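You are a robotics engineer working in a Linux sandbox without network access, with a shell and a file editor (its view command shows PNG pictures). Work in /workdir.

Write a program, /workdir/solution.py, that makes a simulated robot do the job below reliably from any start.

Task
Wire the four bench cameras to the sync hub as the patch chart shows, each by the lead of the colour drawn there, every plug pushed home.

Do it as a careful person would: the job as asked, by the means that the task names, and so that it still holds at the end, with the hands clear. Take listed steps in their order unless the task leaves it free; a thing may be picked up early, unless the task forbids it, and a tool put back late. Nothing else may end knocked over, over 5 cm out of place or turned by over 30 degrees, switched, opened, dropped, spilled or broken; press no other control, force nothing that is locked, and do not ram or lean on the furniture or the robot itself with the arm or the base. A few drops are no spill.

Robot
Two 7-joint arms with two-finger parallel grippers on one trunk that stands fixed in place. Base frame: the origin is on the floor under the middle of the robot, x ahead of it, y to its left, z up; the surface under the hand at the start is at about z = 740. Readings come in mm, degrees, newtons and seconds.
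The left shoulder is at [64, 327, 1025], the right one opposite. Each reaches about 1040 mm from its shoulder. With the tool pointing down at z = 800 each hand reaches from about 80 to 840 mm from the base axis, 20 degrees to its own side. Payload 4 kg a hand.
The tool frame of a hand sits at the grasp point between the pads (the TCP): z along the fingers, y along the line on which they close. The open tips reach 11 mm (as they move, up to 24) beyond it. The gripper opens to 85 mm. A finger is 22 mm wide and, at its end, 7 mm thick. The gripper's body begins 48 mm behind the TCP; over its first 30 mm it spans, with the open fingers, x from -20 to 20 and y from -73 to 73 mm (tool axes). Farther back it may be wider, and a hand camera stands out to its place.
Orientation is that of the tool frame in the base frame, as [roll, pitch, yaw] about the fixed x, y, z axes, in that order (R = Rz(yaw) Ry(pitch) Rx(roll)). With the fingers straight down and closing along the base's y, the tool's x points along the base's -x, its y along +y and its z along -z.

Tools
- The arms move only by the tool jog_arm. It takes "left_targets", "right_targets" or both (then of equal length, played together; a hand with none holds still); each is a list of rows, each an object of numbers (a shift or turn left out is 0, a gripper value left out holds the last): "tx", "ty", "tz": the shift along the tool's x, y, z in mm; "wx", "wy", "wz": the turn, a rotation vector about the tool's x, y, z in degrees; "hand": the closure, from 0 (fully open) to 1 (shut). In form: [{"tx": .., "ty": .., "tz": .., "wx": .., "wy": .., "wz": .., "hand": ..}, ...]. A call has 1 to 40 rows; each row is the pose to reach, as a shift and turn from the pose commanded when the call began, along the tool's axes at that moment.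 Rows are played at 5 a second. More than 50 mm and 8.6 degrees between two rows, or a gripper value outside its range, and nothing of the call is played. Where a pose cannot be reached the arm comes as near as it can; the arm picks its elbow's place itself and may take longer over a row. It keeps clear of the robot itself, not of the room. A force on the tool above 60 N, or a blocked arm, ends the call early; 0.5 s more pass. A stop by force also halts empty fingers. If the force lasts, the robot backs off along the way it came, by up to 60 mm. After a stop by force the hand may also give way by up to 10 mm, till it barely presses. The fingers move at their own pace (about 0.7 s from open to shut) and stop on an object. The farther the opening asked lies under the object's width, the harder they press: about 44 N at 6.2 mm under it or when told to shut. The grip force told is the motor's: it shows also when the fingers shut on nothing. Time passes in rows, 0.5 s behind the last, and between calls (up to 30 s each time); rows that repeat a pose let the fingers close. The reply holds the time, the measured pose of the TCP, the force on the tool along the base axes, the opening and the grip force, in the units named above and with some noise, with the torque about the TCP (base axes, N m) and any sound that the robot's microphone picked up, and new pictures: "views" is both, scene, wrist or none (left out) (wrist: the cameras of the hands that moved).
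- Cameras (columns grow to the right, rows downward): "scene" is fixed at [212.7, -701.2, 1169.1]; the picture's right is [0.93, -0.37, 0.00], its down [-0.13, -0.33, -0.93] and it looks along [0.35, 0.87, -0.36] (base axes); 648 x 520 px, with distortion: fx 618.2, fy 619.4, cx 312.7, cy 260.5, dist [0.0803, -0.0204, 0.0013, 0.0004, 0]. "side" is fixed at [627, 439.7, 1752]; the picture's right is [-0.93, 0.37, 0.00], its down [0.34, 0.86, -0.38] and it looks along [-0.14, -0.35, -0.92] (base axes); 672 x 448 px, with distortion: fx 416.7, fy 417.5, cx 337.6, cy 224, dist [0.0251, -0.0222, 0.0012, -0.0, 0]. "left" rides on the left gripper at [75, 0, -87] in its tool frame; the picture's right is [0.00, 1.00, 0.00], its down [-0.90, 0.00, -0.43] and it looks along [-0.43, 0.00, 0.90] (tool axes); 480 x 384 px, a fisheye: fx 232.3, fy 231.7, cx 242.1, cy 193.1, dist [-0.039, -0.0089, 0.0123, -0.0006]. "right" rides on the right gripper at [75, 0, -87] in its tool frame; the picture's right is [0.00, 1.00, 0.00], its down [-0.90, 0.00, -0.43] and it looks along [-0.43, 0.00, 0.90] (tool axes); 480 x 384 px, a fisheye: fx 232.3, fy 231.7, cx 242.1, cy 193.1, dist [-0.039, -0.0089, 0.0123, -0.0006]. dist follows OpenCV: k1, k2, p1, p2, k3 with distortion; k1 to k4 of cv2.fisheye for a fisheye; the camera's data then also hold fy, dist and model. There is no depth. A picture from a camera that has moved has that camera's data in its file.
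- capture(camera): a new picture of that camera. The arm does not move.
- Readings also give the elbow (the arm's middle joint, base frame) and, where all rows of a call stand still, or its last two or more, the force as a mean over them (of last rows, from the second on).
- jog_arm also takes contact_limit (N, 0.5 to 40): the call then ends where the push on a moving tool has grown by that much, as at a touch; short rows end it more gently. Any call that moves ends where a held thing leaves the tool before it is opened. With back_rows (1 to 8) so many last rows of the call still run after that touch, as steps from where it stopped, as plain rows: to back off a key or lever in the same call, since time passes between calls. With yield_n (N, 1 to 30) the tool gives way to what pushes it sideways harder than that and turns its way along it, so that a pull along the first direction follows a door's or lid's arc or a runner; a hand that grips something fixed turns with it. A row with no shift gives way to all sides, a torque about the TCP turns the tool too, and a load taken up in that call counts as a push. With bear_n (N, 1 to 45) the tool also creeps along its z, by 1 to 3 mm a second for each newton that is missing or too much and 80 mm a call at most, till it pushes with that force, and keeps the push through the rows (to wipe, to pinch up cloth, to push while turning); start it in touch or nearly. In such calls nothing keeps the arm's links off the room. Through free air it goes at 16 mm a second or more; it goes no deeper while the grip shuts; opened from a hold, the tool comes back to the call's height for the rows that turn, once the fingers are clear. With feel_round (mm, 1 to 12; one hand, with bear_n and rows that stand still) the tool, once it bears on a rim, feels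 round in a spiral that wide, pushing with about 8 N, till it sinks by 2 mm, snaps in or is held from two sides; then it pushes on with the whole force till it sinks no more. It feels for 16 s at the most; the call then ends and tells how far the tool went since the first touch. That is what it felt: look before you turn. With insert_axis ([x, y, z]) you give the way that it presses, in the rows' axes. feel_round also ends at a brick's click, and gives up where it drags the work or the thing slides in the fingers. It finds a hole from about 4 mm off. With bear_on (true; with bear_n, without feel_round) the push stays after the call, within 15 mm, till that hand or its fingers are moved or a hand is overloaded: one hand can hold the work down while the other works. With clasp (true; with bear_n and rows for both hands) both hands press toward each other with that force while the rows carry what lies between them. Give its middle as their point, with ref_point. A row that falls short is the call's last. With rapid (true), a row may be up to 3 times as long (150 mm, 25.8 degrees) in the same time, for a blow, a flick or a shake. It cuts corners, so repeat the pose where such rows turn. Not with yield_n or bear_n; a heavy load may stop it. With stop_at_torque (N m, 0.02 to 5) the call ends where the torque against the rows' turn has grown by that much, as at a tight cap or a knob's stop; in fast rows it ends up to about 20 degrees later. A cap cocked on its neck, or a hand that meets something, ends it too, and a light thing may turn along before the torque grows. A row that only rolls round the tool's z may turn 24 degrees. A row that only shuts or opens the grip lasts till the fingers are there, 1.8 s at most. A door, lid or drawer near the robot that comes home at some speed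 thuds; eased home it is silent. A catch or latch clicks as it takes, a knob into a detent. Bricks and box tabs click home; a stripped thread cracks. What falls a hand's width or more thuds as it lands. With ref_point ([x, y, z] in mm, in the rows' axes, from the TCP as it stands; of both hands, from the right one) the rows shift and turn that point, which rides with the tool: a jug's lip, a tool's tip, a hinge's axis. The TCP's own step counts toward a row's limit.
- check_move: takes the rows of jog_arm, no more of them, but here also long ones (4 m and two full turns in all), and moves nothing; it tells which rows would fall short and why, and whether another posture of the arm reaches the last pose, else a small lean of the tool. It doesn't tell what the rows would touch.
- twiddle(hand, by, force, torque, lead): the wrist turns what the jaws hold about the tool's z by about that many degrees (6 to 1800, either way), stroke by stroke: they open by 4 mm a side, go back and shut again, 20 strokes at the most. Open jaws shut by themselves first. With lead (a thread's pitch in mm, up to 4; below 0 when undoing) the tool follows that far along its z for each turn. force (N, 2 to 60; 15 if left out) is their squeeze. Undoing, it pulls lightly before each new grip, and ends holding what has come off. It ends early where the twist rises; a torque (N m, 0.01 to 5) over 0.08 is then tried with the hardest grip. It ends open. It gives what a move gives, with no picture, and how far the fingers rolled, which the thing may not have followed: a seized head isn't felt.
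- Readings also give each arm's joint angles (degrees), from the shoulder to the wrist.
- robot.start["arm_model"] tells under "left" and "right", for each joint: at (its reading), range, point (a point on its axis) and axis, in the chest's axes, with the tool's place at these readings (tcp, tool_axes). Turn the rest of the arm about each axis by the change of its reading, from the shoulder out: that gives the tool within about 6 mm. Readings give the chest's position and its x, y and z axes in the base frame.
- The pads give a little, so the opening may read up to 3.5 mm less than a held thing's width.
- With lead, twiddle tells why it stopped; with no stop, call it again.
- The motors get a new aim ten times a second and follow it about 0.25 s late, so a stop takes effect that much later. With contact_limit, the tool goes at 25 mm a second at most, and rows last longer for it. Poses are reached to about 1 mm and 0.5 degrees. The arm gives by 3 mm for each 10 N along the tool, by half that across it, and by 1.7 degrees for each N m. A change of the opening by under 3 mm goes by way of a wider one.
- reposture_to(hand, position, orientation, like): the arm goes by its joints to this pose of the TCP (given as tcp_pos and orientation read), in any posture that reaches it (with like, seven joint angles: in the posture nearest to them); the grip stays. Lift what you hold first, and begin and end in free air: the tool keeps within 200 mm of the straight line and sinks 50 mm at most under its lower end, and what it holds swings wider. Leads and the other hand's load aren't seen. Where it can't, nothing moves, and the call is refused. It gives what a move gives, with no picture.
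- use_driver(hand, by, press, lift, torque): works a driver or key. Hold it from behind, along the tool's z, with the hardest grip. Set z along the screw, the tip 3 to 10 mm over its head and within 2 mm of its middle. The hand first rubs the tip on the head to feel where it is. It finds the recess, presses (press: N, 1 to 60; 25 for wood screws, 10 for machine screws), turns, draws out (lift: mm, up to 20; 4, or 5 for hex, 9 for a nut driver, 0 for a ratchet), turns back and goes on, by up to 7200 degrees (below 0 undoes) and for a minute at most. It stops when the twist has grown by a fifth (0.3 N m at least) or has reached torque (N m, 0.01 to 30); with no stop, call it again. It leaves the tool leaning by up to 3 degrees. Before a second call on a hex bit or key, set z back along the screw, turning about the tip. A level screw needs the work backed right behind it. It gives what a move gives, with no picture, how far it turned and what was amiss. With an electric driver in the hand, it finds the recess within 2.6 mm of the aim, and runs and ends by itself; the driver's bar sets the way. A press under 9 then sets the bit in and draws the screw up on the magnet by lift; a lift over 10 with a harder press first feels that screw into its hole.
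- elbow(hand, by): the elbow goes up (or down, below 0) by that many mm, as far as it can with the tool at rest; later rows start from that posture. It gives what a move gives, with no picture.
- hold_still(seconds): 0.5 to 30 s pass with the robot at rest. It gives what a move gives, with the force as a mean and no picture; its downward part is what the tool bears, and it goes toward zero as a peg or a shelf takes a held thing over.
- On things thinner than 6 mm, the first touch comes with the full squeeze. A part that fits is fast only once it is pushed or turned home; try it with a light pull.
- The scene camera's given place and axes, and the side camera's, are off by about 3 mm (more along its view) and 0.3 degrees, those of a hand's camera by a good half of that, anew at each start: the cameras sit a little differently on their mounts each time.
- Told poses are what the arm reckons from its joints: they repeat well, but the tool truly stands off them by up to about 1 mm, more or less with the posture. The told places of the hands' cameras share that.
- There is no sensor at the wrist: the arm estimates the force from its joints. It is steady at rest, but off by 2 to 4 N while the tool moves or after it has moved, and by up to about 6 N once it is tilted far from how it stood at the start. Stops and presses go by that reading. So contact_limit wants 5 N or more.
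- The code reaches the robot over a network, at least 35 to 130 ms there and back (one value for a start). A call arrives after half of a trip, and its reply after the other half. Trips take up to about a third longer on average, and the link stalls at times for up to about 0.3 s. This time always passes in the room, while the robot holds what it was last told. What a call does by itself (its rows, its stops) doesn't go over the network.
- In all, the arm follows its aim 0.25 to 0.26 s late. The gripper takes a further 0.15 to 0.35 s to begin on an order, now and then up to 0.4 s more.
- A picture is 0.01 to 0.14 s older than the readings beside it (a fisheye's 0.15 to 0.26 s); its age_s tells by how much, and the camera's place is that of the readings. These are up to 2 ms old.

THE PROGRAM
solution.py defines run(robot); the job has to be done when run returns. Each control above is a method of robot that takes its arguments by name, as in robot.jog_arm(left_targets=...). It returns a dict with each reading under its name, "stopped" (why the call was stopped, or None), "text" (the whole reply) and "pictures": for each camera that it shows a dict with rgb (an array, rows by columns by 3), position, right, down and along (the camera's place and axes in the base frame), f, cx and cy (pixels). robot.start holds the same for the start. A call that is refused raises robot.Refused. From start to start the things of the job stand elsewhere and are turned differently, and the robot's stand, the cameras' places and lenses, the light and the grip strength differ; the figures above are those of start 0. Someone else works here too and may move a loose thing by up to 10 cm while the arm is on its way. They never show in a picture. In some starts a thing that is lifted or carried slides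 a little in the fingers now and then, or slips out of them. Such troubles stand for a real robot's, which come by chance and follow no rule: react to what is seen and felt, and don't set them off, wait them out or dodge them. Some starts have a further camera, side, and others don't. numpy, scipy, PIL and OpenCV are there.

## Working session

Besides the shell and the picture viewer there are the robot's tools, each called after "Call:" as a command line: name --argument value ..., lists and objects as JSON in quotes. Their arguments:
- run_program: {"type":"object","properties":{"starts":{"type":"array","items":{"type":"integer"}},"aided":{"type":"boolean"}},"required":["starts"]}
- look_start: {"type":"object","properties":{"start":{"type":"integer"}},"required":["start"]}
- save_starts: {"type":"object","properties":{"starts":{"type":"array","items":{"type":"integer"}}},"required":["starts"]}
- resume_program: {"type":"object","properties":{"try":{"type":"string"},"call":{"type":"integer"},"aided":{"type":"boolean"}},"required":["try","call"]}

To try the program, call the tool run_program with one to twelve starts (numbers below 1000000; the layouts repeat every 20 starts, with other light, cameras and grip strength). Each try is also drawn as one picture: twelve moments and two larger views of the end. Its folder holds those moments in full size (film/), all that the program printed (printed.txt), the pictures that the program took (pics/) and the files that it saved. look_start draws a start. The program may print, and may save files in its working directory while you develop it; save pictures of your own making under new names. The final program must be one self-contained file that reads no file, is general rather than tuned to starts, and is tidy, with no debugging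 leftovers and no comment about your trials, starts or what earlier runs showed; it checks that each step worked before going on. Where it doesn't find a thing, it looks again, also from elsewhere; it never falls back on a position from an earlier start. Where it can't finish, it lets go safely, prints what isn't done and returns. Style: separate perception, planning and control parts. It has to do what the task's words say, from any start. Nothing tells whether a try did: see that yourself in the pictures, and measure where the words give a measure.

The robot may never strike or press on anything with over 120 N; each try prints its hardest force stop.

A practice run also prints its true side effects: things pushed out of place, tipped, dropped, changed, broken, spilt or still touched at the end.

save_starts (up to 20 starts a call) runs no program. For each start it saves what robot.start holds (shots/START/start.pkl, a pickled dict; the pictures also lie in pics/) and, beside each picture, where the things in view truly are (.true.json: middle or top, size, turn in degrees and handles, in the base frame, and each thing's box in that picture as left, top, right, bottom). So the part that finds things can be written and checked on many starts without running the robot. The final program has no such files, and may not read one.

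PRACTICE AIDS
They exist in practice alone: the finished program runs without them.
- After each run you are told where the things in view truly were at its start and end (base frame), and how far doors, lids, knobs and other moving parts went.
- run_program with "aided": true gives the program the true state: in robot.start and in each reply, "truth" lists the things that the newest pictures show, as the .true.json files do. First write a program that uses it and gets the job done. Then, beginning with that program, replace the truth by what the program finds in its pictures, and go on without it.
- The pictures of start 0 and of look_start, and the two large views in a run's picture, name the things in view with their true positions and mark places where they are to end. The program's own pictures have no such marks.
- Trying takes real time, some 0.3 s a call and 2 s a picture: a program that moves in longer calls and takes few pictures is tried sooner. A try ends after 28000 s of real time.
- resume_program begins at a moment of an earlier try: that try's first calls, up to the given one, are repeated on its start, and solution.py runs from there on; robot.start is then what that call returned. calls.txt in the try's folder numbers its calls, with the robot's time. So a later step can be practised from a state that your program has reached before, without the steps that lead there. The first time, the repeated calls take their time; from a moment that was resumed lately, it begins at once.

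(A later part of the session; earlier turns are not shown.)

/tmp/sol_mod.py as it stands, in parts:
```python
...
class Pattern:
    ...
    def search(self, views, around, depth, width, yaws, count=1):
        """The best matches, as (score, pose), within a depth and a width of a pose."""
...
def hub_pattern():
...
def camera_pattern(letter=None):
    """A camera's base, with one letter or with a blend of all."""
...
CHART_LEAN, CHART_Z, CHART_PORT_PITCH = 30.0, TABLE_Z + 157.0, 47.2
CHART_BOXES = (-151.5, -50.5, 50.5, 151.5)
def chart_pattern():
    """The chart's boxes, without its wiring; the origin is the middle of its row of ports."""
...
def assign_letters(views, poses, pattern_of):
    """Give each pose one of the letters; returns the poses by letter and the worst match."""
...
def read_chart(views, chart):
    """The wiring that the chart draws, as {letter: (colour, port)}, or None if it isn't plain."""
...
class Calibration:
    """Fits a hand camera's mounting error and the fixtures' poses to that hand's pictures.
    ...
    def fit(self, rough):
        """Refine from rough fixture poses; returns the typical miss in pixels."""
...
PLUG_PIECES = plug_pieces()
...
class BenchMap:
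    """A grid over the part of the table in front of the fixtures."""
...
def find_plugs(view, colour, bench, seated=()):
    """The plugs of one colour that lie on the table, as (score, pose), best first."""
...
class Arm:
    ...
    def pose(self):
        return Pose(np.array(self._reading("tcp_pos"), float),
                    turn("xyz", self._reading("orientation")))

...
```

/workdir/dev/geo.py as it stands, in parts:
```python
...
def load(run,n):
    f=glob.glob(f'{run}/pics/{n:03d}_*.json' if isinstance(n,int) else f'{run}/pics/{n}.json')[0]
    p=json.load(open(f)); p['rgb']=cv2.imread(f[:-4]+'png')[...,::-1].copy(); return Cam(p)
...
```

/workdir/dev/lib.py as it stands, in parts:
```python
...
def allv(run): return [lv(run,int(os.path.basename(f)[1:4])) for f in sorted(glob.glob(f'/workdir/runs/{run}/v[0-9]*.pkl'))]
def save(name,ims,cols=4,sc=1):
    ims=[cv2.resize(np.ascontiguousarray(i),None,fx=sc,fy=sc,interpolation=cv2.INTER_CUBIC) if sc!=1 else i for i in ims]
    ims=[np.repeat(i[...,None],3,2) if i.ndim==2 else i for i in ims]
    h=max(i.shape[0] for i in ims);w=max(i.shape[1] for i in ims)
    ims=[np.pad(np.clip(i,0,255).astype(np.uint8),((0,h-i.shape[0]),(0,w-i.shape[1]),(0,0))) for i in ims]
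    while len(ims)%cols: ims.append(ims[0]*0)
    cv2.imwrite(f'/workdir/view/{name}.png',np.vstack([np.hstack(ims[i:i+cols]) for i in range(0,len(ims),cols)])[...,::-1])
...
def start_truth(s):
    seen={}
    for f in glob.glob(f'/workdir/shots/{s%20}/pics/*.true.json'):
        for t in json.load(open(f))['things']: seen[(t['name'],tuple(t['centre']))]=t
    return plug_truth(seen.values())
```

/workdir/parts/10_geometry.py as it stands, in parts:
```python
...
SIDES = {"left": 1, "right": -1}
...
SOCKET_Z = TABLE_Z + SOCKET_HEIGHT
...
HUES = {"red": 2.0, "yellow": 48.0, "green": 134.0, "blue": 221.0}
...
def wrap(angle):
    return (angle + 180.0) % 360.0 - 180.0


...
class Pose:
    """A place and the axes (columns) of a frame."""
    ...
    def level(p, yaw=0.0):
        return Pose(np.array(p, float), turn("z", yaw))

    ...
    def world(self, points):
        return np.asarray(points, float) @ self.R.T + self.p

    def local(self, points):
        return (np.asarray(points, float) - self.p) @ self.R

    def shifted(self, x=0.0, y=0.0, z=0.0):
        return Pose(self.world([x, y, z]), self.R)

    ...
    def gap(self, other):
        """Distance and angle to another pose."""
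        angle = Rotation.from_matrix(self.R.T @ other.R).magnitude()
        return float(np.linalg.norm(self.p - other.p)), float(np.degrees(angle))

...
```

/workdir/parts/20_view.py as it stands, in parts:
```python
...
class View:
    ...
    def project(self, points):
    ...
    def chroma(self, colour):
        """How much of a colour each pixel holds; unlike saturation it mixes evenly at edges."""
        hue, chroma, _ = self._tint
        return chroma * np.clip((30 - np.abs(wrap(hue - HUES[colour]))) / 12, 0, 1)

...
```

Call:
run_program --starts '[10,11,12,13,14,15,16,17,18,19,7,4]'

```text
start 10: the program ran to its end; ended at 36 s after 32 calls; force stops 0; side effects: none; picture: runs/007_start10/film.png
truly, at the start (base frame, mm): yellow patch lead middle [480.0, 181.0, 743.0]; yellow plug middle [605.0, 213.0, 746.0], turned -93.0 degrees; yellow plug middle [601.0, 133.0, 746.0], turned -94.0 degrees; red patch lead middle [439.0, -289.0, 743.0]; red plug middle [559.0, -240.0, 746.0], turned -86.0 degrees; red plug middle [565.0, -320.0, 746.0], turned -86.0 degrees; green patch lead middle [377.0, 322.0, 741.0]; green plug middle [504.0, 347.0, 746.0], turned -97.0 degrees; green plug middle [495.0, 268.0, 746.0], turned -97.0 degrees; blue patch lead middle [404.0, 45.0, 743.0]; blue plug middle [527.0, 17.0, 746.0], turned -121.0 degrees; blue plug middle [495.0, -51.0, 746.0], turned -120.0 degrees
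truly, at the end (base frame, mm): yellow patch lead middle [480.0, 181.0, 743.0]; yellow plug middle [605.0, 213.0, 746.0], turned -93.0 degrees; yellow plug middle [601.0, 133.0, 746.0], turned -94.0 degrees; red patch lead middle [439.0, -289.0, 743.0]; red plug middle [559.0, -240.0, 746.0], turned -86.0 degrees; red plug middle [565.0, -320.0, 746.0], turned -86.0 degrees; green patch lead middle [377.0, 322.0, 741.0]; green plug middle [504.0, 347.0, 746.0], turned -97.0 degrees; green plug middle [495.0, 268.0, 746.0], turned -97.0 degrees; blue patch lead middle [404.0, 45.0, 743.0]; blue plug middle [527.0, 17.0, 746.0], turned -121.0 degrees; blue plug middle [495.0, -51.0, 746.0], turned -120.0 degrees; patch chart middle [900.0, 111.0, 918.0], turned -92.0 degrees

start 11: the program ran to its end; ended at 38 s after 32 calls; force stops 0; side effects: none; picture: runs/007_start11/film.png
truly, at the start (base frame, mm): yellow patch lead middle [493.0, 144.0, 743.0]; yellow plug middle [619.0, 174.0, 746.0], turned -94.0 degrees; yellow plug middle [613.0, 95.0, 746.0], turned -94.0 degrees; red patch lead middle [518.0, -278.0, 743.0]; red plug middle [622.0, -201.0, 746.0], turned -71.0 degrees; red plug middle [647.0, -277.0, 746.0], turned -71.0 degrees; green patch lead middle [440.0, 377.0, 742.0]; green plug middle [566.0, 345.0, 746.0], turned -122.0 degrees; green plug middle [523.0, 278.0, 746.0], turned -122.0 degrees; blue patch lead middle [543.0, -99.0, 743.0]; blue plug middle [644.0, -17.0, 746.0], turned -69.0 degrees; blue plug middle [672.0, -92.0, 746.0], turned -69.0 degrees
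truly, at the end (base frame, mm): yellow patch lead middle [493.0, 144.0, 743.0]; yellow plug middle [619.0, 174.0, 746.0], turned -94.0 degrees; yellow plug middle [613.0, 95.0, 746.0], turned -94.0 degrees; red patch lead middle [518.0, -278.0, 743.0]; red plug middle [622.0, -201.0, 746.0], turned -71.0 degrees; red plug middle [647.0, -277.0, 746.0], turned -71.0 degrees; green patch lead middle [440.0, 377.0, 742.0]; green plug middle [566.0, 345.0, 746.0], turned -122.0 degrees; green plug middle [523.0, 278.0, 746.0], turned -122.0 degrees; blue patch lead middle [543.0, -99.0, 743.0]; blue plug middle [644.0, -17.0, 746.0], turned -69.0 degrees; blue plug middle [672.0, -92.0, 746.0], turned -69.0 degrees

start 12: the program ran to its end; ended at 38 s after 32 calls; force stops 0; side effects: none; picture: runs/007_start12/film.png
truly, at the start (base frame, mm): yellow patch lead middle [420.0, 1.0, 743.0]; yellow plug middle [516.0, 85.0, 746.0], turned -68.0 degrees; yellow plug middle [552.0, 10.0, 746.0], turned -67.0 degrees; red patch lead middle [454.0, -188.0, 744.0]; red plug middle [584.0, -185.0, 746.0], turned -108.0 degrees; red plug middle [559.0, -261.0, 746.0], turned -108.0 degrees; green patch lead middle [375.0, 275.0, 741.0]; green plug middle [491.0, 333.0, 746.0], turned -82.0 degrees; green plug middle [502.0, 253.0, 746.0], turned -82.0 degrees; blue patch lead middle [427.0, -98.0, 745.0]; blue plug middle [549.0, -48.0, 747.0], turned -83.0 degrees; blue plug middle [551.0, -127.0, 747.0], turned -84.0 degrees
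truly, at the end (base frame, mm): yellow patch lead middle [420.0, 1.0, 743.0]; yellow plug middle [516.0, 85.0, 746.0], turned -68.0 degrees; yellow plug middle [552.0, 10.0, 746.0], turned -67.0 degrees; red patch lead middle [454.0, -188.0, 744.0]; red plug middle [584.0, -185.0, 746.0], turned -108.0 degrees; red plug middle [559.0, -261.0, 746.0], turned -108.0 degrees; green patch lead middle [375.0, 275.0, 741.0]; green plug middle [491.0, 333.0, 746.0], turned -82.0 degrees; green plug middle [502.0, 253.0, 746.0], turned -82.0 degrees; blue patch lead middle [427.0, -98.0, 745.0]; blue plug middle [549.0, -48.0, 747.0], turned -83.0 degrees; blue plug middle [551.0, -127.0, 747.0], turned -84.0 degrees

start 13: the program ran to its end; ended at 55 s after 33 calls; force stops 0; side effects: none; picture: runs/007_start13/film.png
truly, at the start (base frame, mm): yellow patch lead middle [433.0, 78.0, 743.0]; yellow plug middle [528.0, 166.0, 746.0], turned -65.0 degrees; yellow plug middle [562.0, 93.0, 746.0], turned -65.0 degrees; red patch lead middle [477.0, -175.0, 743.0]; red plug middle [591.0, -113.0, 746.0], turned -80.0 degrees; red plug middle [605.0, -192.0, 746.0], turned -80.0 degrees; green patch lead middle [437.0, 379.0, 743.0]; green plug middle [565.0, 357.0, 746.0], turned -118.0 degrees; green plug middle [528.0, 286.0, 746.0], turned -118.0 degrees; blue patch lead middle [475.0, 57.0, 746.0]; blue plug middle [609.0, 39.0, 746.0], turned -115.0 degrees; blue plug middle [574.0, -33.0, 746.0], turned -115.0 degrees
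truly, at the end (base frame, mm): yellow patch lead middle [433.0, 78.0, 743.0]; yellow plug middle [528.0, 166.0, 746.0], turned -65.0 degrees; yellow plug middle [562.0, 93.0, 746.0], turned -65.0 degrees; red patch lead middle [477.0, -175.0, 743.0]; red plug middle [591.0, -113.0, 746.0], turned -80.0 degrees; red plug middle [605.0, -192.0, 746.0], turned -80.0 degrees; green patch lead middle [437.0, 379.0, 743.0]; green plug middle [565.0, 357.0, 746.0], turned -118.0 degrees; green plug middle [528.0, 286.0, 746.0], turned -118.0 degrees; blue patch lead middle [475.0, 57.0, 746.0]; blue plug middle [609.0, 39.0, 746.0], turned -115.0 degrees; blue plug middle [574.0, -33.0, 746.0], turned -115.0 degrees; patch chart middle [894.0, -33.0, 918.0], turned -82.0 degrees

start 14: the program ran to its end; ended at 52 s after 33 calls; force stops 0; side effects: none; picture: runs/007_start14/film.png
truly, at the start (base frame, mm): yellow patch lead middle [317.0, 52.0, 744.0]; yellow plug middle [428.0, 116.0, 746.0], turned -79.0 degrees; yellow plug middle [448.0, 34.0, 746.0], turned -81.0 degrees; red patch lead middle [315.0, -360.0, 743.0]; red plug middle [412.0, -287.0, 746.0], turned -72.0 degrees; red plug middle [454.0, -363.0, 746.0], turned -79.0 degrees; green patch lead middle [294.0, 198.0, 743.0]; green plug middle [415.0, 252.0, 746.0], turned -83.0 degrees; green plug middle [418.0, 174.0, 746.0], turned -84.0 degrees; blue patch lead middle [328.0, -176.0, 743.0]; blue plug middle [446.0, -126.0, 746.0], turned -84.0 degrees; blue plug middle [453.0, -205.0, 746.0], turned -89.0 degrees; patch chart middle [776.0, 27.0, 918.0], turned -95.0 degrees
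truly, at the end (base frame, mm): yellow patch lead middle [317.0, 52.0, 744.0]; yellow plug middle [428.0, 116.0, 746.0], turned -79.0 degrees; yellow plug middle [448.0, 34.0, 746.0], turned -81.0 degrees; red patch lead middle [315.0, -360.0, 743.0]; red plug middle [412.0, -287.0, 746.0], turned -72.0 degrees; red plug middle [454.0, -363.0, 746.0], turned -79.0 degrees; green patch lead middle [294.0, 198.0, 743.0]; green plug middle [415.0, 252.0, 746.0], turned -83.0 degrees; green plug middle [418.0, 174.0, 746.0], turned -84.0 degrees; blue patch lead middle [328.0, -176.0, 743.0]; blue plug middle [446.0, -126.0, 746.0], turned -84.0 degrees; blue plug middle [453.0, -205.0, 746.0], turned -89.0 degrees

start 15: the program ran to its end; ended at 37 s after 32 calls; force stops 0; side effects: none; picture: runs/007_start15/film.png
truly, at the start (base frame, mm): yellow patch lead middle [358.0, 100.0, 743.0]; yellow plug middle [468.0, 168.0, 746.0], turned -76.0 degrees; yellow plug middle [487.0, 90.0, 746.0], turned -77.0 degrees; red patch lead middle [380.0, -323.0, 743.0]; red plug middle [484.0, -246.0, 746.0], turned -71.0 degrees; red plug middle [510.0, -322.0, 746.0], turned -71.0 degrees; green patch lead middle [302.0, 311.0, 743.0]; green plug middle [430.0, 329.0, 746.0], turned -100.0 degrees; green plug middle [416.0, 250.0, 746.0], turned -100.0 degrees; blue patch lead middle [368.0, -73.0, 743.0]; blue plug middle [495.0, -94.0, 746.0], turned -117.0 degrees; blue plug middle [459.0, -165.0, 746.0], turned -117.0 degrees; patch chart middle [804.0, 16.0, 918.0], turned -88.0 degrees
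truly, at the end (base frame, mm): yellow patch lead middle [358.0, 100.0, 743.0]; yellow plug middle [468.0, 168.0, 746.0], turned -76.0 degrees; yellow plug middle [487.0, 90.0, 746.0], turned -77.0 degrees; red patch lead middle [380.0, -323.0, 743.0]; red plug middle [484.0, -246.0, 746.0], turned -71.0 degrees; red plug middle [510.0, -322.0, 746.0], turned -71.0 degrees; green patch lead middle [302.0, 311.0, 743.0]; green plug middle [430.0, 329.0, 746.0], turned -100.0 degrees; green plug middle [416.0, 250.0, 746.0], turned -100.0 degrees; blue patch lead middle [368.0, -73.0, 743.0]; blue plug middle [495.0, -94.0, 746.0], turned -117.0 degrees; blue plug middle [459.0, -165.0, 746.0], turned -117.0 degrees

start 16: the program ran to its end; ended at 52 s after 33 calls; force stops 0; side effects: none; picture: runs/007_start16/film.png
truly, at the start (base frame, mm): yellow patch lead middle [345.0, 40.0, 744.0]; yellow plug middle [472.0, 19.0, 746.0], turned -117.0 degrees; yellow plug middle [437.0, -53.0, 747.0], turned -121.0 degrees; red patch lead middle [328.0, -401.0, 743.0]; red plug middle [437.0, -332.0, 746.0], turned -76.0 degrees; red plug middle [457.0, -410.0, 746.0], turned -76.0 degrees; green patch lead middle [249.0, 168.0, 743.0]; green plug middle [378.0, 172.0, 746.0], turned -106.0 degrees; green plug middle [356.0, 97.0, 747.0], turned -106.0 degrees; blue patch lead middle [341.0, -87.0, 743.0]; blue plug middle [469.0, -109.0, 746.0], turned -118.0 degrees; blue plug middle [431.0, -180.0, 746.0], turned -118.0 degrees; patch chart middle [776.0, -172.0, 918.0], turned -79.0 degrees
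truly, at the end (base frame, mm): yellow patch lead middle [345.0, 40.0, 744.0]; yellow plug middle [472.0, 19.0, 746.0], turned -117.0 degrees; yellow plug middle [437.0, -53.0, 747.0], turned -121.0 degrees; red patch lead middle [328.0, -401.0, 743.0]; red plug middle [437.0, -332.0, 746.0], turned -76.0 degrees; red plug middle [457.0, -410.0, 746.0], turned -76.0 degrees; green patch lead middle [249.0, 168.0, 743.0]; green plug middle [378.0, 172.0, 746.0], turned -106.0 degrees; green plug middle [356.0, 97.0, 747.0], turned -106.0 degrees; blue patch lead middle [341.0, -87.0, 743.0]; blue plug middle [469.0, -109.0, 746.0], turned -118.0 degrees; blue plug middle [431.0, -180.0, 746.0], turned -118.0 degrees

start 17: the program ran to its end; ended at 34 s after 32 calls; force stops 0; side effects: none; picture: runs/007_start17/film.png
truly, at the start (base frame, mm): yellow patch lead middle [390.0, 52.0, 743.0]; yellow plug middle [516.0, 83.0, 746.0], turned -94.0 degrees; yellow plug middle [510.0, 3.0, 746.0], turned -94.0 degrees; red patch lead middle [409.0, -240.0, 744.0]; red plug middle [538.0, -270.0, 746.0], turned -120.0 degrees; red plug middle [489.0, -341.0, 746.0], turned -123.0 degrees; green patch lead middle [433.0, 315.0, 743.0]; green plug middle [562.0, 299.0, 746.0], turned -115.0 degrees; green plug middle [528.0, 226.0, 746.0], turned -115.0 degrees; blue patch lead middle [378.0, -174.0, 743.0]; blue plug middle [471.0, -84.0, 746.0], turned -65.0 degrees; blue plug middle [505.0, -153.0, 747.0], turned -66.0 degrees
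truly, at the end (base frame, mm): yellow patch lead middle [390.0, 52.0, 743.0]; yellow plug middle [516.0, 83.0, 746.0], turned -94.0 degrees; yellow plug middle [510.0, 3.0, 746.0], turned -94.0 degrees; red patch lead middle [409.0, -240.0, 744.0]; red plug middle [538.0, -270.0, 746.0], turned -120.0 degrees; red plug middle [489.0, -341.0, 746.0], turned -123.0 degrees; green patch lead middle [433.0, 315.0, 743.0]; green plug middle [562.0, 299.0, 746.0], turned -115.0 degrees; green plug middle [528.0, 226.0, 746.0], turned -115.0 degrees; blue patch lead middle [378.0, -174.0, 743.0]; blue plug middle [471.0, -84.0, 746.0], turned -65.0 degrees; blue plug middle [505.0, -153.0, 747.0], turned -66.0 degrees

start 18: the program ran to its end; ended at 36 s after 32 calls; force stops 0; side effects: none; picture: runs/007_start18/film.png
truly, at the start (base frame, mm): yellow patch lead middle [470.0, 38.0, 743.0]; yellow plug middle [552.0, 139.0, 746.0], turned -55.0 degrees; yellow plug middle [595.0, 73.0, 747.0], turned -60.0 degrees; red patch lead middle [475.0, -255.0, 743.0]; red plug middle [592.0, -201.0, 746.0], turned -83.0 degrees; red plug middle [602.0, -281.0, 746.0], turned -83.0 degrees; green patch lead middle [531.0, 228.0, 743.0]; green plug middle [649.0, 280.0, 746.0], turned -84.0 degrees; green plug middle [658.0, 201.0, 746.0], turned -84.0 degrees; blue patch lead middle [502.0, -4.0, 744.0]; blue plug middle [631.0, 4.0, 746.0], turned -104.0 degrees; blue plug middle [611.0, -74.0, 746.0], turned -104.0 degrees
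truly, at the end (base frame, mm): yellow patch lead middle [470.0, 38.0, 743.0]; yellow plug middle [552.0, 139.0, 746.0], turned -55.0 degrees; yellow plug middle [595.0, 73.0, 747.0], turned -60.0 degrees; red patch lead middle [475.0, -255.0, 743.0]; red plug middle [592.0, -201.0, 746.0], turned -83.0 degrees; red plug middle [602.0, -281.0, 746.0], turned -83.0 degrees; green patch lead middle [531.0, 228.0, 743.0]; green plug middle [649.0, 280.0, 746.0], turned -84.0 degrees; green plug middle [658.0, 201.0, 746.0], turned -84.0 degrees; blue patch lead middle [502.0, -4.0, 744.0]; blue plug middle [631.0, 4.0, 746.0], turned -104.0 degrees; blue plug middle [611.0, -74.0, 746.0], turned -104.0 degrees

start 19: the program ran to its end; ended at 52 s after 33 calls; force stops 0; side effects: none; picture: runs/007_start19/film.png
truly, at the start (base frame, mm): yellow patch lead middle [481.0, 126.0, 743.0]; yellow plug middle [610.0, 133.0, 746.0], turned -105.0 degrees; yellow plug middle [590.0, 56.0, 746.0], turned -105.0 degrees; red patch lead middle [472.0, -286.0, 743.0]; red plug middle [611.0, -273.0, 746.0], turned -126.0 degrees; red plug middle [565.0, -339.0, 746.0], turned -126.0 degrees; green patch lead middle [466.0, 291.0, 743.0]; green plug middle [593.0, 318.0, 746.0], turned -96.0 degrees; green plug middle [584.0, 238.0, 746.0], turned -96.0 degrees; blue patch lead middle [426.0, -163.0, 743.0]; blue plug middle [551.0, -130.0, 746.0], turned -93.0 degrees; blue plug middle [546.0, -210.0, 746.0], turned -93.0 degrees
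truly, at the end (base frame, mm): yellow patch lead middle [481.0, 126.0, 743.0]; yellow plug middle [610.0, 133.0, 746.0], turned -105.0 degrees; yellow plug middle [590.0, 56.0, 746.0], turned -105.0 degrees; red patch lead middle [472.0, -286.0, 743.0]; red plug middle [611.0, -273.0, 746.0], turned -126.0 degrees; red plug middle [565.0, -339.0, 746.0], turned -126.0 degrees; green patch lead middle [466.0, 291.0, 743.0]; green plug middle [593.0, 318.0, 746.0], turned -96.0 degrees; green plug middle [584.0, 238.0, 746.0], turned -96.0 degrees; blue patch lead middle [426.0, -163.0, 743.0]; blue plug middle [551.0, -130.0, 746.0], turned -93.0 degrees; blue plug middle [546.0, -210.0, 746.0], turned -93.0 degrees

start 7: the program ran to its end; ended at 35 s after 32 calls; force stops 0; side effects: none; picture: runs/007_start7/film.png
truly, at the start (base frame, mm): yellow patch lead middle [316.0, 31.0, 743.0]; yellow plug middle [433.0, 85.0, 746.0], turned -83.0 degrees; yellow plug middle [443.0, 6.0, 746.0], turned -83.0 degrees; red patch lead middle [360.0, -405.0, 743.0]; red plug middle [462.0, -325.0, 746.0], turned -70.0 degrees; red plug middle [489.0, -400.0, 746.0], turned -70.0 degrees; green patch lead middle [366.0, 182.0, 743.0]; green plug middle [489.0, 222.0, 746.0], turned -90.0 degrees; green plug middle [489.0, 142.0, 746.0], turned -90.0 degrees; blue patch lead middle [364.0, -188.0, 743.0]; blue plug middle [478.0, -126.0, 746.0], turned -79.0 degrees; blue plug middle [493.0, -204.0, 746.0], turned -79.0 degrees; patch chart middle [783.0, -93.0, 918.0], turned -90.0 degrees
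truly, at the end (base frame, mm): yellow patch lead middle [316.0, 31.0, 743.0]; yellow plug middle [433.0, 85.0, 746.0], turned -83.0 degrees; yellow plug middle [443.0, 6.0, 746.0], turned -83.0 degrees; red patch lead middle [360.0, -405.0, 743.0]; red plug middle [462.0, -325.0, 746.0], turned -70.0 degrees; red plug middle [489.0, -400.0, 746.0], turned -70.0 degrees; green patch lead middle [366.0, 182.0, 743.0]; green plug middle [489.0, 222.0, 746.0], turned -90.0 degrees; green plug middle [489.0, 142.0, 746.0], turned -90.0 degrees; blue patch lead middle [364.0, -188.0, 743.0]; blue plug middle [478.0, -126.0, 746.0], turned -79.0 degrees; blue plug middle [493.0, -204.0, 746.0], turned -79.0 degrees; patch chart middle [783.0, -93.0, 918.0], turned -90.0 degrees

start 4: the program ran to its end; ended at 37 s after 32 calls; force stops 0; side effects: none; picture: runs/007_start4/film.png
truly, at the start (base frame, mm): yellow patch lead middle [292.0, 196.0, 744.0]; yellow plug middle [410.0, 249.0, 746.0], turned -84.0 degrees; yellow plug middle [419.0, 169.0, 746.0], turned -84.0 degrees; red patch lead middle [332.0, -233.0, 743.0]; red plug middle [459.0, -211.0, 746.0], turned -98.0 degrees; red plug middle [448.0, -290.0, 746.0], turned -98.0 degrees; green patch lead middle [273.0, 305.0, 744.0]; green plug middle [381.0, 380.0, 746.0], turned -76.0 degrees; green plug middle [401.0, 297.0, 747.0], turned -73.0 degrees; blue patch lead middle [271.0, -26.0, 743.0]; blue plug middle [380.0, 43.0, 746.0], turned -75.0 degrees; blue plug middle [400.0, -34.0, 746.0], turned -75.0 degrees; patch chart middle [763.0, -2.0, 918.0], turned -75.0 degrees
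truly, at the end (base frame, mm): yellow patch lead middle [292.0, 196.0, 744.0]; yellow plug middle [410.0, 249.0, 746.0], turned -84.0 degrees; yellow plug middle [419.0, 169.0, 746.0], turned -84.0 degrees; red patch lead middle [332.0, -233.0, 743.0]; red plug middle [459.0, -211.0, 746.0], turned -98.0 degrees; red plug middle [448.0, -290.0, 746.0], turned -98.0 degrees; green patch lead middle [273.0, 305.0, 744.0]; green plug middle [381.0, 380.0, 746.0], turned -76.0 degrees; green plug middle [401.0, 297.0, 747.0], turned -73.0 degrees; blue patch lead middle [271.0, -26.0, 743.0]; blue plug middle [380.0, 43.0, 746.0], turned -75.0 degrees; blue plug middle [400.0, -34.0, 746.0], turned -75.0 degrees; patch chart middle [763.0, -2.0, 918.0], turned -75.0 degrees
```

```bash
cd /workdir; cat runs/007_start16/log.txt runs/007_start11/log.txt; cd dev; cat > t7.py <<'EOF'
from lib import *
out={}
for s in [10, 11, 12, 13, 14, 15, 16, 17, 18, 19, 7, 4]:
    V=allv(f'007_start{s}'); T=start_truth(s)
    sc,hub=hub_pattern().search(V[:2],Pose.level([640,0,SOCKET_Z]),190,330,(0,))[0]
    ch=[V[4]]
    a,c=chart_pattern().search(ch[:1],Pose.level(hub.world([220,0,CHART_Z-SOCKET_Z]),hub.yaw),100,200,np.arange(-24,25,8))[0]
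    print(s,round(sc,2),round(a,2),read_chart(ch[:1],c))
    near=[V[2],V[5]]
    f=camera_pattern().search(near,hub,30,420,(0,),count=4)
    L,w=assign_letters(near,[p for _,p in f[:4]],camera_pattern)
    rough={'hub':hub,**{k:Pose.level(p.p,hub.yaw) for k,p in L.items()}}
    out[s]=rough
    for side in SIDES:
        C=Calibration(); C.views=[v for v in V if v.side==side]
        t=time.time();r=C.fit(rough)
        print('  ',side,round(r,2),C.mount,C.dbg[2][6:10],{k:(*p.p[:2].round(1).tolist(),round(p.yaw,1)) for k,p in C.fixtures.items()},round(time.time()-t,1))
        v=C.views[-1];B=BenchMap(C.fixtures['hub']);o=[];t=time.time()
        for col in HUES:
            for sc,p in find_plugs(v,col,B):
                P=min((P for c,P,_ in T if c==col),key=lambda P:P.gap(p)[0])
                e=P.local(p.p);o.append(f"{col[0]} {sc:.2f} d{np.linalg.norm(p.p-v.pose.p):.0f} {e[0]:.1f},{e[1]:.1f},{wrap(p.yaw-P.yaw):.0f}")
        print('      ',' | '.join(o),round(time.time()-t,1))
pickle.dump({s:{k:(p.p,p.R) for k,p in r.items()} for s,r in out.items()},open('rough7.pkl','wb'))
EOF
python3 t7.py
```

```text
left 1 [26, 2, -6, 113, 22, 43, 135] [75.0, 328.0, 1445.0] [0.6 0.2] 
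right 2 [-34, 10, -74, 112, 36, 48, 122] [109.0, -374.0, 1441.0] [1.6 0.4] 
hub 0.7516371832830223 [ 507.   -120.75  781.7 ] -0.0
left 3 [34, 16, -8, 119, 29, 33, 115] [158.0, 270.0, 1429.0] [0.4 0.2] 
left 4 [9, 9, -19, 101, 3, 70, 151] [124.0, 326.0, 1441.0] [1.  0.4] 
right 5 [-57, 2, -72, 119, 40, 14, 136] [57.0, -344.0, 1445.0] [0.6 0.2] 
right 6 [-62, 17, -68, 131, 40, 27, 145] [108.0, -439.0, 1428.0] [0.7 0.1] 
right 7 [-51, 33, -43, 128, 60, 21, 140] [197.0, -511.0, 1379.0] [0.8 0.3] 
right 8 [-24, 29, -35, 132, 66, 20, 112] [242.0, -416.0, 1394.0] [0.5 0.4] 
right 9 [7, 34, -36, 121, 62, 32, 90] [292.0, -308.0, 1375.0] [1.1 0.3] 
right 10 [3, 34, -40, 110, 41, 46, 89] [292.0, -326.0, 1376.0] [0.6 0.3] 
right 11 [-77, 20, -79, 104, 21, 73, 172] [82.0, -468.0, 1422.0] [0.7 0.4] 
left 12 [22, 27, -4, 126, 31, 16, 125] [236.0, 263.0, 1401.0] [0.4 0.4] 
left 13 [40, 32, -2, 115, 27, 25, 115] [232.0, 192.0, 1383.0] [1.  0.2] 
left 14 [54, 44, -3, 87, 22, 42, 108] [237.0, 98.0, 1328.0] [0.4 0.2] 
left 15 [51, 45, -3, 76, 11, 58, 96] [251.0, 104.0, 1324.0] [0.5 0. ] 
left 16 [16, 9, -10, 101, 2, 70, 153] [121.0, 318.0, 1441.0] [0.7 0.2] 
right 1 [-20, 5, -55, 112, 29, 44, 129] [88.0, -349.0, 1444.0] [0.7 0.2] 
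left 2 [-37, 14, -81, 112, 43, 51, 115] [132.0, 397.0, 1434.0] [0.4 0.1] 
hub 0.7844247023437144 [706.5  28.5 781.7] -0.0
right 3 [-11, 38, -43, 94, 47, 46, 128] [307.0, -385.0, 1361.0] [0.8 0.1] 
right 4 [-19, 39, -51, 68, 29, 86, 153] [305.0, -422.0, 1355.0] [0.4 0.3] 
left 5 [-14, 33, -57, 90, 78, 43, 109] [275.0, 394.0, 1381.0] [0.8 0.1] 
left 6 [-26, 44, -60, 96, 59, 52, 126] [312.0, 465.0, 1334.0] [0.7 0.1] 
left 7 [-32, 55, -56, 93, 63, 50, 134] [345.0, 517.0, 1271.0] [0.6 0.1] 
left 8 [-17, 55, -54, 90, 64, 52, 121] [385.0, 436.0, 1271.0] [0.2 0.1] 
left 9 [6, 60, -52, 75, 63, 60, 112] [421.0, 301.0, 1240.0] [0.7 0.1] 
left 10 [10, 61, -50, 59, 51, 75, 101] [422.0, 275.0, 1233.0] [0.2 0.3] 
left 11 [-30, 46, -69, 68, 42, 91, 151] [311.0, 488.0, 1324.0] [0.5 0.1] 
right 12 [-17, 48, -39, 93, 49, 41, 137] [353.0, -429.0, 1310.0] [0.4 0.3] 
right 13 [-2, 50, -36, 87, 49, 45, 126] [378.0, -347.0, 1300.0] [0.8 0.2] 
right 14 [19, 58, -35, 67, 47, 57, 118] [396.0, -222.0, 1254.0] [0.5 0.2] 
right 15 [22, 60, -32, 50, 37, 74, 106] [401.0, -201.0, 1235.0] [0.3 0.2] 
right 16 [-18, 39, -50, 68, 28, 85, 154] [304.0, -418.0, 1357.0] [0.9 0.3] 
10 0.83 0.81 None
   left 0.11 [ 0.18  0.31 -1.65  0.09  0.25 -0.08] [782.04  -0.59   0.25   0.08] {'hub': (658.8, 29.4, 0.0), 'B': (658.8, 219.8, -0.1), 'A': (659.1, 339.7, 0.1)} 1.5
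       y 0.58 d417 -5.1,-1.6,-8 | y 0.46 d445 -5.4,-1.7,-11 | g 0.73 d372 -3.6,0.9,3 | g 0.56 d376 -3.9,-2.4,-10 | b 0.36 d493 -6.3,-2.7,-16 | b 0.36 d539 -3.2,-5.9,-20 0.5
   right 0.1 [-0.92  0.39 -1.   -0.48  0.86 -0.59] [782.68  -0.69   0.18   0.03] {'hub': (659.6, 30.3, 0.3), 'D': (659.7, -279.4, 0.2), 'C': (659.0, -159.5, 0.4)} 1.5
       r 0.69 d386 -2.0,3.4,5 | r 0.67 d389 -1.4,1.6,-5 | b 0.51 d474 -6.2,4.9,11 | b 0.48 d431 -5.3,4.4,9 0.4
11 0.78 0.83 None
   left 0.11 [-0.97 -0.69  0.12 -0.39  0.3   0.04] [782.2   -0.73   0.08  -0.14] {'hub': (708.6, 29.7, -0.1), 'A': (708.5, 339.5, 0.1), 'B': (708.4, 219.7, -0.2)} 1.4
       y 0.48 d417 -3.8,-3.1,-14 | y 0.42 d450 -2.6,-1.2,9 | g 0.64 d373 -2.4,1.0,5 | g 0.63 d371 -2.0,-1.6,-3 | b 0.36 d524 -2.9,-3.8,9 0.4
   right 0.11 [ 0.15 -1.35  0.85 -0.13  0.22 -0.03] [781.82  -0.8    0.07  -0.2 ] {'hub': (709.0, 30.5, -0.1), 'D': (708.9, -279.6, -0.2), 'C': (709.0, -159.6, 0.3)} 1.3
       r 0.68 d394 -2.9,2.1,5 | r 0.60 d395 -2.4,-0.2,-6 | y 0.43 d530 -2.0,-1.6,-16 | b 0.44 d446 -3.6,3.0,11 | b 0.39 d472 -4.7,3.9,15 0.3
12 0.87 0.81 {'A': ('yellow', 3), 'B': ('red', 5), 'C': ('green', 2), 'D': ('blue', 4)}
   left 0.09 [ 1.99 -1.8  -0.21 -0.19  0.09 -0.05] [782.54  -0.48   0.24   0.12] {'hub': (659.6, 30.0, 0.0), 'A': (658.8, 339.7, 0.2), 'B': (658.9, 219.9, 0.0)} 1.2
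       y 0.60 d493 -1.4,0.9,3 | y 0.40 d494 -28.2,1.7,177 | y 0.38 d443 -2.0,-1.1,2 | y 0.23 d446 -29.1,-1.7,-179 | g 0.76 d368 -2.1,-0.3,1 | g 0.54 d377 -1.6,0.2,4 | b 0.28 d543 -3.9,-11.7,-39 0.5
   right 0.12 [ 0.54 -0.58 -2.22 -0.25  0.26 -0.03] [782.36  -0.57   0.18  -0.01] {'hub': (660.2, 31.3, 0.3), 'D': (660.6, -278.8, 0.1), 'C': (659.7, -158.5, 0.5)} 1.4
       r 0.66 d384 -0.9,2.8,6 | r 0.52 d402 -1.6,4.3,11 | y 0.55 d524 -2.6,6.7,16 | y 0.48 d480 -2.3,5.8,16 | y 0.34 d512 -30.2,3.9,174 | b 0.44 d446 -2.4,6.5,17 | b 0.44 d410 -2.1,4.3,12 0.5
13 0.75 0.86 None
   left 0.11 [-2.21 -0.59 -0.78 -0.21  0.37 -0.15] [781.97  -0.77   0.07  -0.13] {'hub': (658.9, 79.9, -0.2), 'A': (658.9, 389.8, 0.2), 'B': (658.5, 270.0, -0.1)} 1.4
       y 0.45 d428 -1.7,-0.4,0 | y 0.36 d474 -2.3,1.2,6 | g 0.56 d386 -3.0,1.1,6 | g 0.55 d388 -3.2,-1.4,-7 | b 0.36 d528 -4.2,-4.9,-20 | b 0.30 d570 -3.7,-5.7,-25 0.3
   right 0.11 [ 1.88 -0.32  0.74 -0.16  0.06  0.19] [782.19  -0.83   0.03  -0.22] {'hub': (659.5, 79.1, -0.2), 'D': (658.9, -230.8, -0.6), 'C': (659.7, -110.8, -0.0)} 1.2
       r 0.60 d399 -2.2,-0.9,-0 | r 0.51 d408 -3.1,1.2,9 | y 0.49 d544 -1.5,3.9,19 | y 0.35 d483 -31.1,-3.6,-164 | y 0.25 d532 -32.9,4.9,159 | b 0.41 d428 -0.3,0.5,-8 | b 0.37 d475 -0.7,1.9,-8 0.4
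14 0.81 0.83 None
   left 0.1 [ 0.5   0.41  1.06  0.23  0.36 -0.19] [782.02  -0.55   0.14  -0.05] {'hub': (509.0, -70.0, 0.1), 'B': (509.0, 120.4, -0.1), 'A': (508.8, 240.3, 0.4)} 1.2
       y 0.51 d404 -4.5,-2.7,-13 | y 0.46 d442 -4.4,-4.8,-20 | g 0.56 d385 -4.4,0.3,-0 | g 0.52 d389 -4.1,-1.6,-8 | b 0.26 d528 -2.4,1.9,16 0.4
   right 0.15 [ 1.33 -0.84  0.84 -0.    0.01 -0.04] [782.55  -0.58   0.17   0.05] {'hub': (508.3, -70.7, -0.0), 'D': (507.7, -380.3, -0.2), 'C': (507.7, -260.9, -0.1)} 1.3
       r 0.70 d397 -4.8,-1.7,-5 | r 0.68 d392 -4.2,0.6,6 | y 0.51 d569 -3.5,3.7,19 | y 0.32 d554 -30.8,-4.9,-163 | b 0.42 d430 -4.7,1.8,14 | b 0.31 d462 -5.9,-4.6,-22 0.4
15 0.75 0.86 None
   left 0.09 [ 1.43 -0.82  1.68  0.05  0.14  0.15] [782.04  -0.62   0.19   0.07] {'hub': (559.0, -20.4, -0.2), 'A': (558.7, 289.5, 0.1), 'B': (558.0, 169.6, -0.2)} 1.4
       y 0.47 d400 -4.0,-3.9,-10 | y 0.46 d432 -4.7,1.8,16 | y 0.37 d393 -31.1,1.9,167 | g 0.72 d376 -2.7,-0.5,4 | g 0.63 d372 -2.3,-2.7,-5 | b 0.39 d548 -5.6,-6.3,-19 0.4
   right 0.14 [-1.14 -0.98  0.91 -0.12  0.06  0.18] [782.61  -0.6    0.06  -0.11] {'hub': (558.0, -19.5, -0.1), 'D': (558.7, -329.3, -0.3), 'C': (559.0, -209.5, -0.1)} 1.6
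       r 0.67 d397 -2.2,1.2,4 | r 0.57 d399 -3.0,-1.0,-7 | y 0.53 d573 -2.0,6.2,19 | b 0.39 d410 -2.4,0.8,-2 | b 0.36 d452 -1.3,1.9,-3 0.3
16 0.75 0.8 {'A': ('yellow', 3), 'B': ('red', 5), 'C': ('green', 2), 'D': ('blue', 4)}
   left 0.1 [ 0.09 -0.9   2.91 -0.03  0.27 -0.2 ] [781.59  -0.49   0.17  -0.  ] {'hub': (509.5, -119.7, 0.1), 'A': (508.3, 190.2, 0.4), 'B': (508.8, 70.5, 0.0)} 1.6
       y 0.63 d436 -4.9,-1.8,-7 | y 0.52 d457 -4.6,-1.7,-9 | g 0.62 d373 -3.4,0.9,2 | g 0.56 d379 -2.8,-2.5,-7 | b 0.38 d497 -6.5,-1.7,-12 | b 0.34 d534 -4.0,-4.3,-20 0.6
   right 0.12 [-0.91 -1.25  4.5   0.26  0.33 -0.16] [782.22  -0.73   0.21   0.04] {'hub': (508.0, -119.2, 0.1), 'D': (508.3, -429.5, -0.1), 'C': (507.6, -309.7, 0.2)} 1.8
       r 0.65 d394 -4.8,1.3,-4 | r 0.58 d397 -4.9,3.4,8 | y 0.63 d529 -7.5,-0.3,-8 | b 0.50 d502 -6.7,-0.8,-8 | b 0.41 d450 -5.2,0.1,-4 0.4
17 0.83 0.83 None
   left 0.13 [-0.88 -2.27 -2.61 -0.29  0.11 -0.12] [782.16  -0.72   0.15  -0.05] {'hub': (609.2, -70.3, -0.3), 'B': (609.6, 119.0, -0.2), 'A': (609.7, 239.5, 0.4)} 1.4
       y 0.49 d415 -1.7,-3.5,-12 | y 0.47 d449 -1.7,-4.6,-18 | g 0.58 d392 -1.6,2.6,8 | g 0.51 d410 -2.3,4.3,13 | b 0.38 d485 -0.1,-0.4,-7 | b 0.36 d539 -0.0,-1.6,-3 0.4
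   right 0.1 [ 1.16 -0.69  0.38 -0.05 -0.17 -0.08] [782.66  -0.59   0.17   0.02] {'hub': (609.9, -71.2, -0.2), 'D': (609.2, -381.7, -0.4), 'C': (609.4, -262.0, -0.1)} 1.2
       r 0.68 d375 -0.2,-0.8,3 | r 0.54 d400 0.1,-2.9,-8 | y 0.57 d527 0.6,-6.2,-11 | y 0.42 d525 -28.1,-4.4,-177 | b 0.41 d438 -3.6,-0.8,12 | b 0.37 d470 -3.6,0.4,19 0.4
18 0.81 0.83 {'A': ('yellow', 3), 'B': ('red', 5), 'C': ('green', 2), 'D': ('blue', 4)}
   left 0.11 [-0.11 -1.16 -2.04 -0.24  0.38  0.08] [781.46  -0.91   0.04  -0.24] {'hub': (708.4, 30.8, -0.1), 'B': (708.5, 220.7, -0.2), 'A': (708.5, 340.5, 0.5)} 1.3
       y 0.42 d454 -0.7,1.8,2 | y 0.35 d414 -2.1,1.0,8 | g 0.44 d402 -2.9,-1.0,-10 | g 0.39 d422 -3.6,-1.4,-11 | b 0.32 d553 -3.9,8.8,31 | b 0.28 d505 -5.4,6.7,28 0.5
   right 0.11 [ 1.78 -0.8   4.24 -0.46  0.12 -0.06] [782.92  -0.59   0.21   0.1 ] {'hub': (710.9, 28.6, -0.1), 'D': (709.3, -281.2, -0.3), 'C': (709.8, -161.5, 0.0)} 1.3
       r 0.70 d377 -1.4,-2.3,-5 | r 0.64 d381 -0.5,-0.2,6 | y 0.71 d557 -1.2,1.4,11 | y 0.53 d515 -1.0,2.4,17 | y 0.28 d497 -31.1,-5.0,-167 | b 0.43 d428 -0.8,3.7,17 | b 0.36 d472 0.3,-1.2,-8 | b 0.32 d472 -26.2,3.8,167 0.7
19 0.8 0.87 None
   left 0.11 [-2.28 -2.46  4.3  -0.35  0.24 -0.03] [781.98  -0.59   0.19   0.07] {'hub': (659.0, -69.7, -0.1), 'A': (659.3, 240.3, 0.1), 'B': (659.5, 120.6, -0.1)} 1.6
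       y 0.69 d409 -1.8,0.2,-5 | y 0.53 d426 -2.7,-1.8,-11 | g 0.66 d387 -1.8,1.8,5 | g 0.49 d401 -3.1,3.0,11 | b 0.30 d516 -0.5,4.2,23 0.4
   right 0.08 [ 1.62  0.66  0.12  0.13 -0.33  0.38] [781.88  -0.72   0.02  -0.25] {'hub': (658.6, -71.0, -0.1), 'D': (657.3, -380.4, -0.1), 'C': (657.3, -261.0, -0.1)} 1.2
       r 0.58 d384 -3.7,-0.6,7 | r 0.43 d411 -3.2,1.2,17 | b 0.42 d412 -4.8,1.8,16 | b 0.36 d450 -5.4,2.6,21 0.2
7 0.62 0.84 {'A': ('yellow', 3), 'B': ('red', 5), 'C': ('green', 2), 'D': ('blue', 4)}
   left 0.1 [ 1.58 -2.65  3.65 -0.41  0.2   0.09] [782.52  -0.62   0.25   0.11] {'hub': (559.3, -21.2, -0.3), 'A': (560.2, 288.6, 0.1), 'B': (559.7, 168.8, -0.1)} 1.3
       y 0.49 d462 -1.4,-1.3,7 | y 0.37 d419 -0.5,-2.1,4 | y 0.27 d417 -27.8,-4.0,-173 | g 0.59 d394 -1.1,-3.5,-7 | g 0.43 d414 -1.9,-5.4,-13 0.3
   right 0.11 [-1.92 -2.28 -1.77 -0.58  0.68 -0.21] [783.02  -0.67   0.12   0.02] {'hub': (559.8, -18.5, 0.2), 'D': (560.1, -329.0, 0.2), 'C': (559.8, -208.9, 0.3)} 1.1
       r 0.68 d385 0.5,1.2,-5 | r 0.49 d400 0.9,-0.7,-11 | y 0.59 d563 -1.5,7.3,-8 | y 0.49 d510 -3.3,10.1,18 | y 0.38 d560 -28.6,12.2,166 | b 0.56 d415 -0.7,5.1,8 | b 0.45 d441 -1.1,7.3,12 0.5
4 0.77 0.84 None
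   left 0.1 [-0.03 -0.88  0.49 -0.18  0.08 -0.18] [782.21  -0.47   0.22   0.1 ] {'hub': (508.9, 79.7, -0.2), 'A': (509.2, 389.8, 0.2), 'B': (509.4, 269.8, 0.1)} 1.0
       y 0.49 d405 -2.8,-4.6,-13 | y 0.46 d440 -1.6,-3.1,7 | g 0.70 d375 -1.6,-1.5,-3 | g 0.55 d389 -1.9,-3.2,-7 | b 0.48 d501 -2.5,0.2,7 | b 0.47 d558 -2.9,0.6,11 0.5
   right 0.14 [-0.49 -0.74 -0.68  0.22 -0.1   0.27] [782.45  -0.92   0.02  -0.21] {'hub': (508.5, 80.0, -0.3), 'D': (508.5, -230.5, -0.5), 'C': (509.1, -110.6, -0.3)} 1.6
       r 0.59 d400 -2.7,-0.9,6 | r 0.57 d402 -3.7,-4.0,-8 | y 0.43 d543 -2.9,-6.9,-22 | y 0.27 d543 -27.8,3.1,156 | b 0.40 d424 -4.6,1.4,15 | b 0.37 d460 -2.3,1.6,-4 0.4
```

```bash
cd /workdir/dev; cat >> lib.py <<'EOF'
def rough7(s): return {k:Pose(*p) for k,p in pickle.load(open('/workdir/dev/rough7.pkl','rb'))[s].items()}
def crop(v,P,img=None,r=22,sc=8,draw=()):
    c=v.project(P).round().astype(int); o=c-r
    im=np.pad(v.rgb if img is None else np.repeat(np.clip(img,0,255)[...,None],3,2).astype(np.uint8),((r,r),(r,r),(0,0)))[c[1]:c[1]+2*r,c[0]:c[0]+2*r]
    im=cv2.resize(im,None,fx=sc,fy=sc,interpolation=cv2.INTER_CUBIC)
    for pose,col in draw:
        for piece in PLUG_PIECES:
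            q=((v.project(pose.world(piece))-o+.5)*sc-.5).astype(np.int32)
            cv2.polylines(im,[cv2.convexHull(q)],True,col,1)
    return im[::-1,::-1]
EOF
cat > t8.py <<'EOF'
from lib import *
ims=[]
for s in [10,12,18]:
    V=allv(f'007_start{s}'); T=start_truth(s); rough=rough7(s)
    for side in ['left']:
        C=Calibration(); C.views=[v for v in V if v.side==side]; C.fit(rough)
        B=BenchMap(C.fixtures['hub'])
        for v in (C.views[-1],C.views[-5],C.views[-4]):
          for col in ('green','yellow'):
            for sc,p in find_plugs(v,col,B)[:1]:
                P=min((P for c,P,_ in T if c==col),key=lambda P:P.gap(p)[0])
                d=[(P,(255,255,255)),(p,(255,0,255))]
                r=int(30*232/np.linalg.norm(p.p-v.pose.p)*1.3)
                ims+=[cv2.resize(crop(v,P.shifted(x=-18).p,im,r,8,d),(310,310)) for im in (None,v.chroma(col)*300)]
save('a',ims,6)
s=10;V=allv(f'007_start{s}');hub=rough7(s)['hub']
a,c=chart_pattern().search([V[4]],Pose.level(hub.world([220,0,CHART_Z-SOCKET_Z]),hub.yaw),100,200,np.arange(-24,25,8))[0]
print(assign_letters([V[4]], [c.shifted(y=-u) for u in CHART_BOXES], chart_letter_pattern)[1])
save('b',[allv(f'007_start{s}')[4].rgb[::-1,::-1] for s in (10,11,13,14,15,17,19,4)],4)
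EOF
python3 t8.py
```

```text
0.11696924945463519
```

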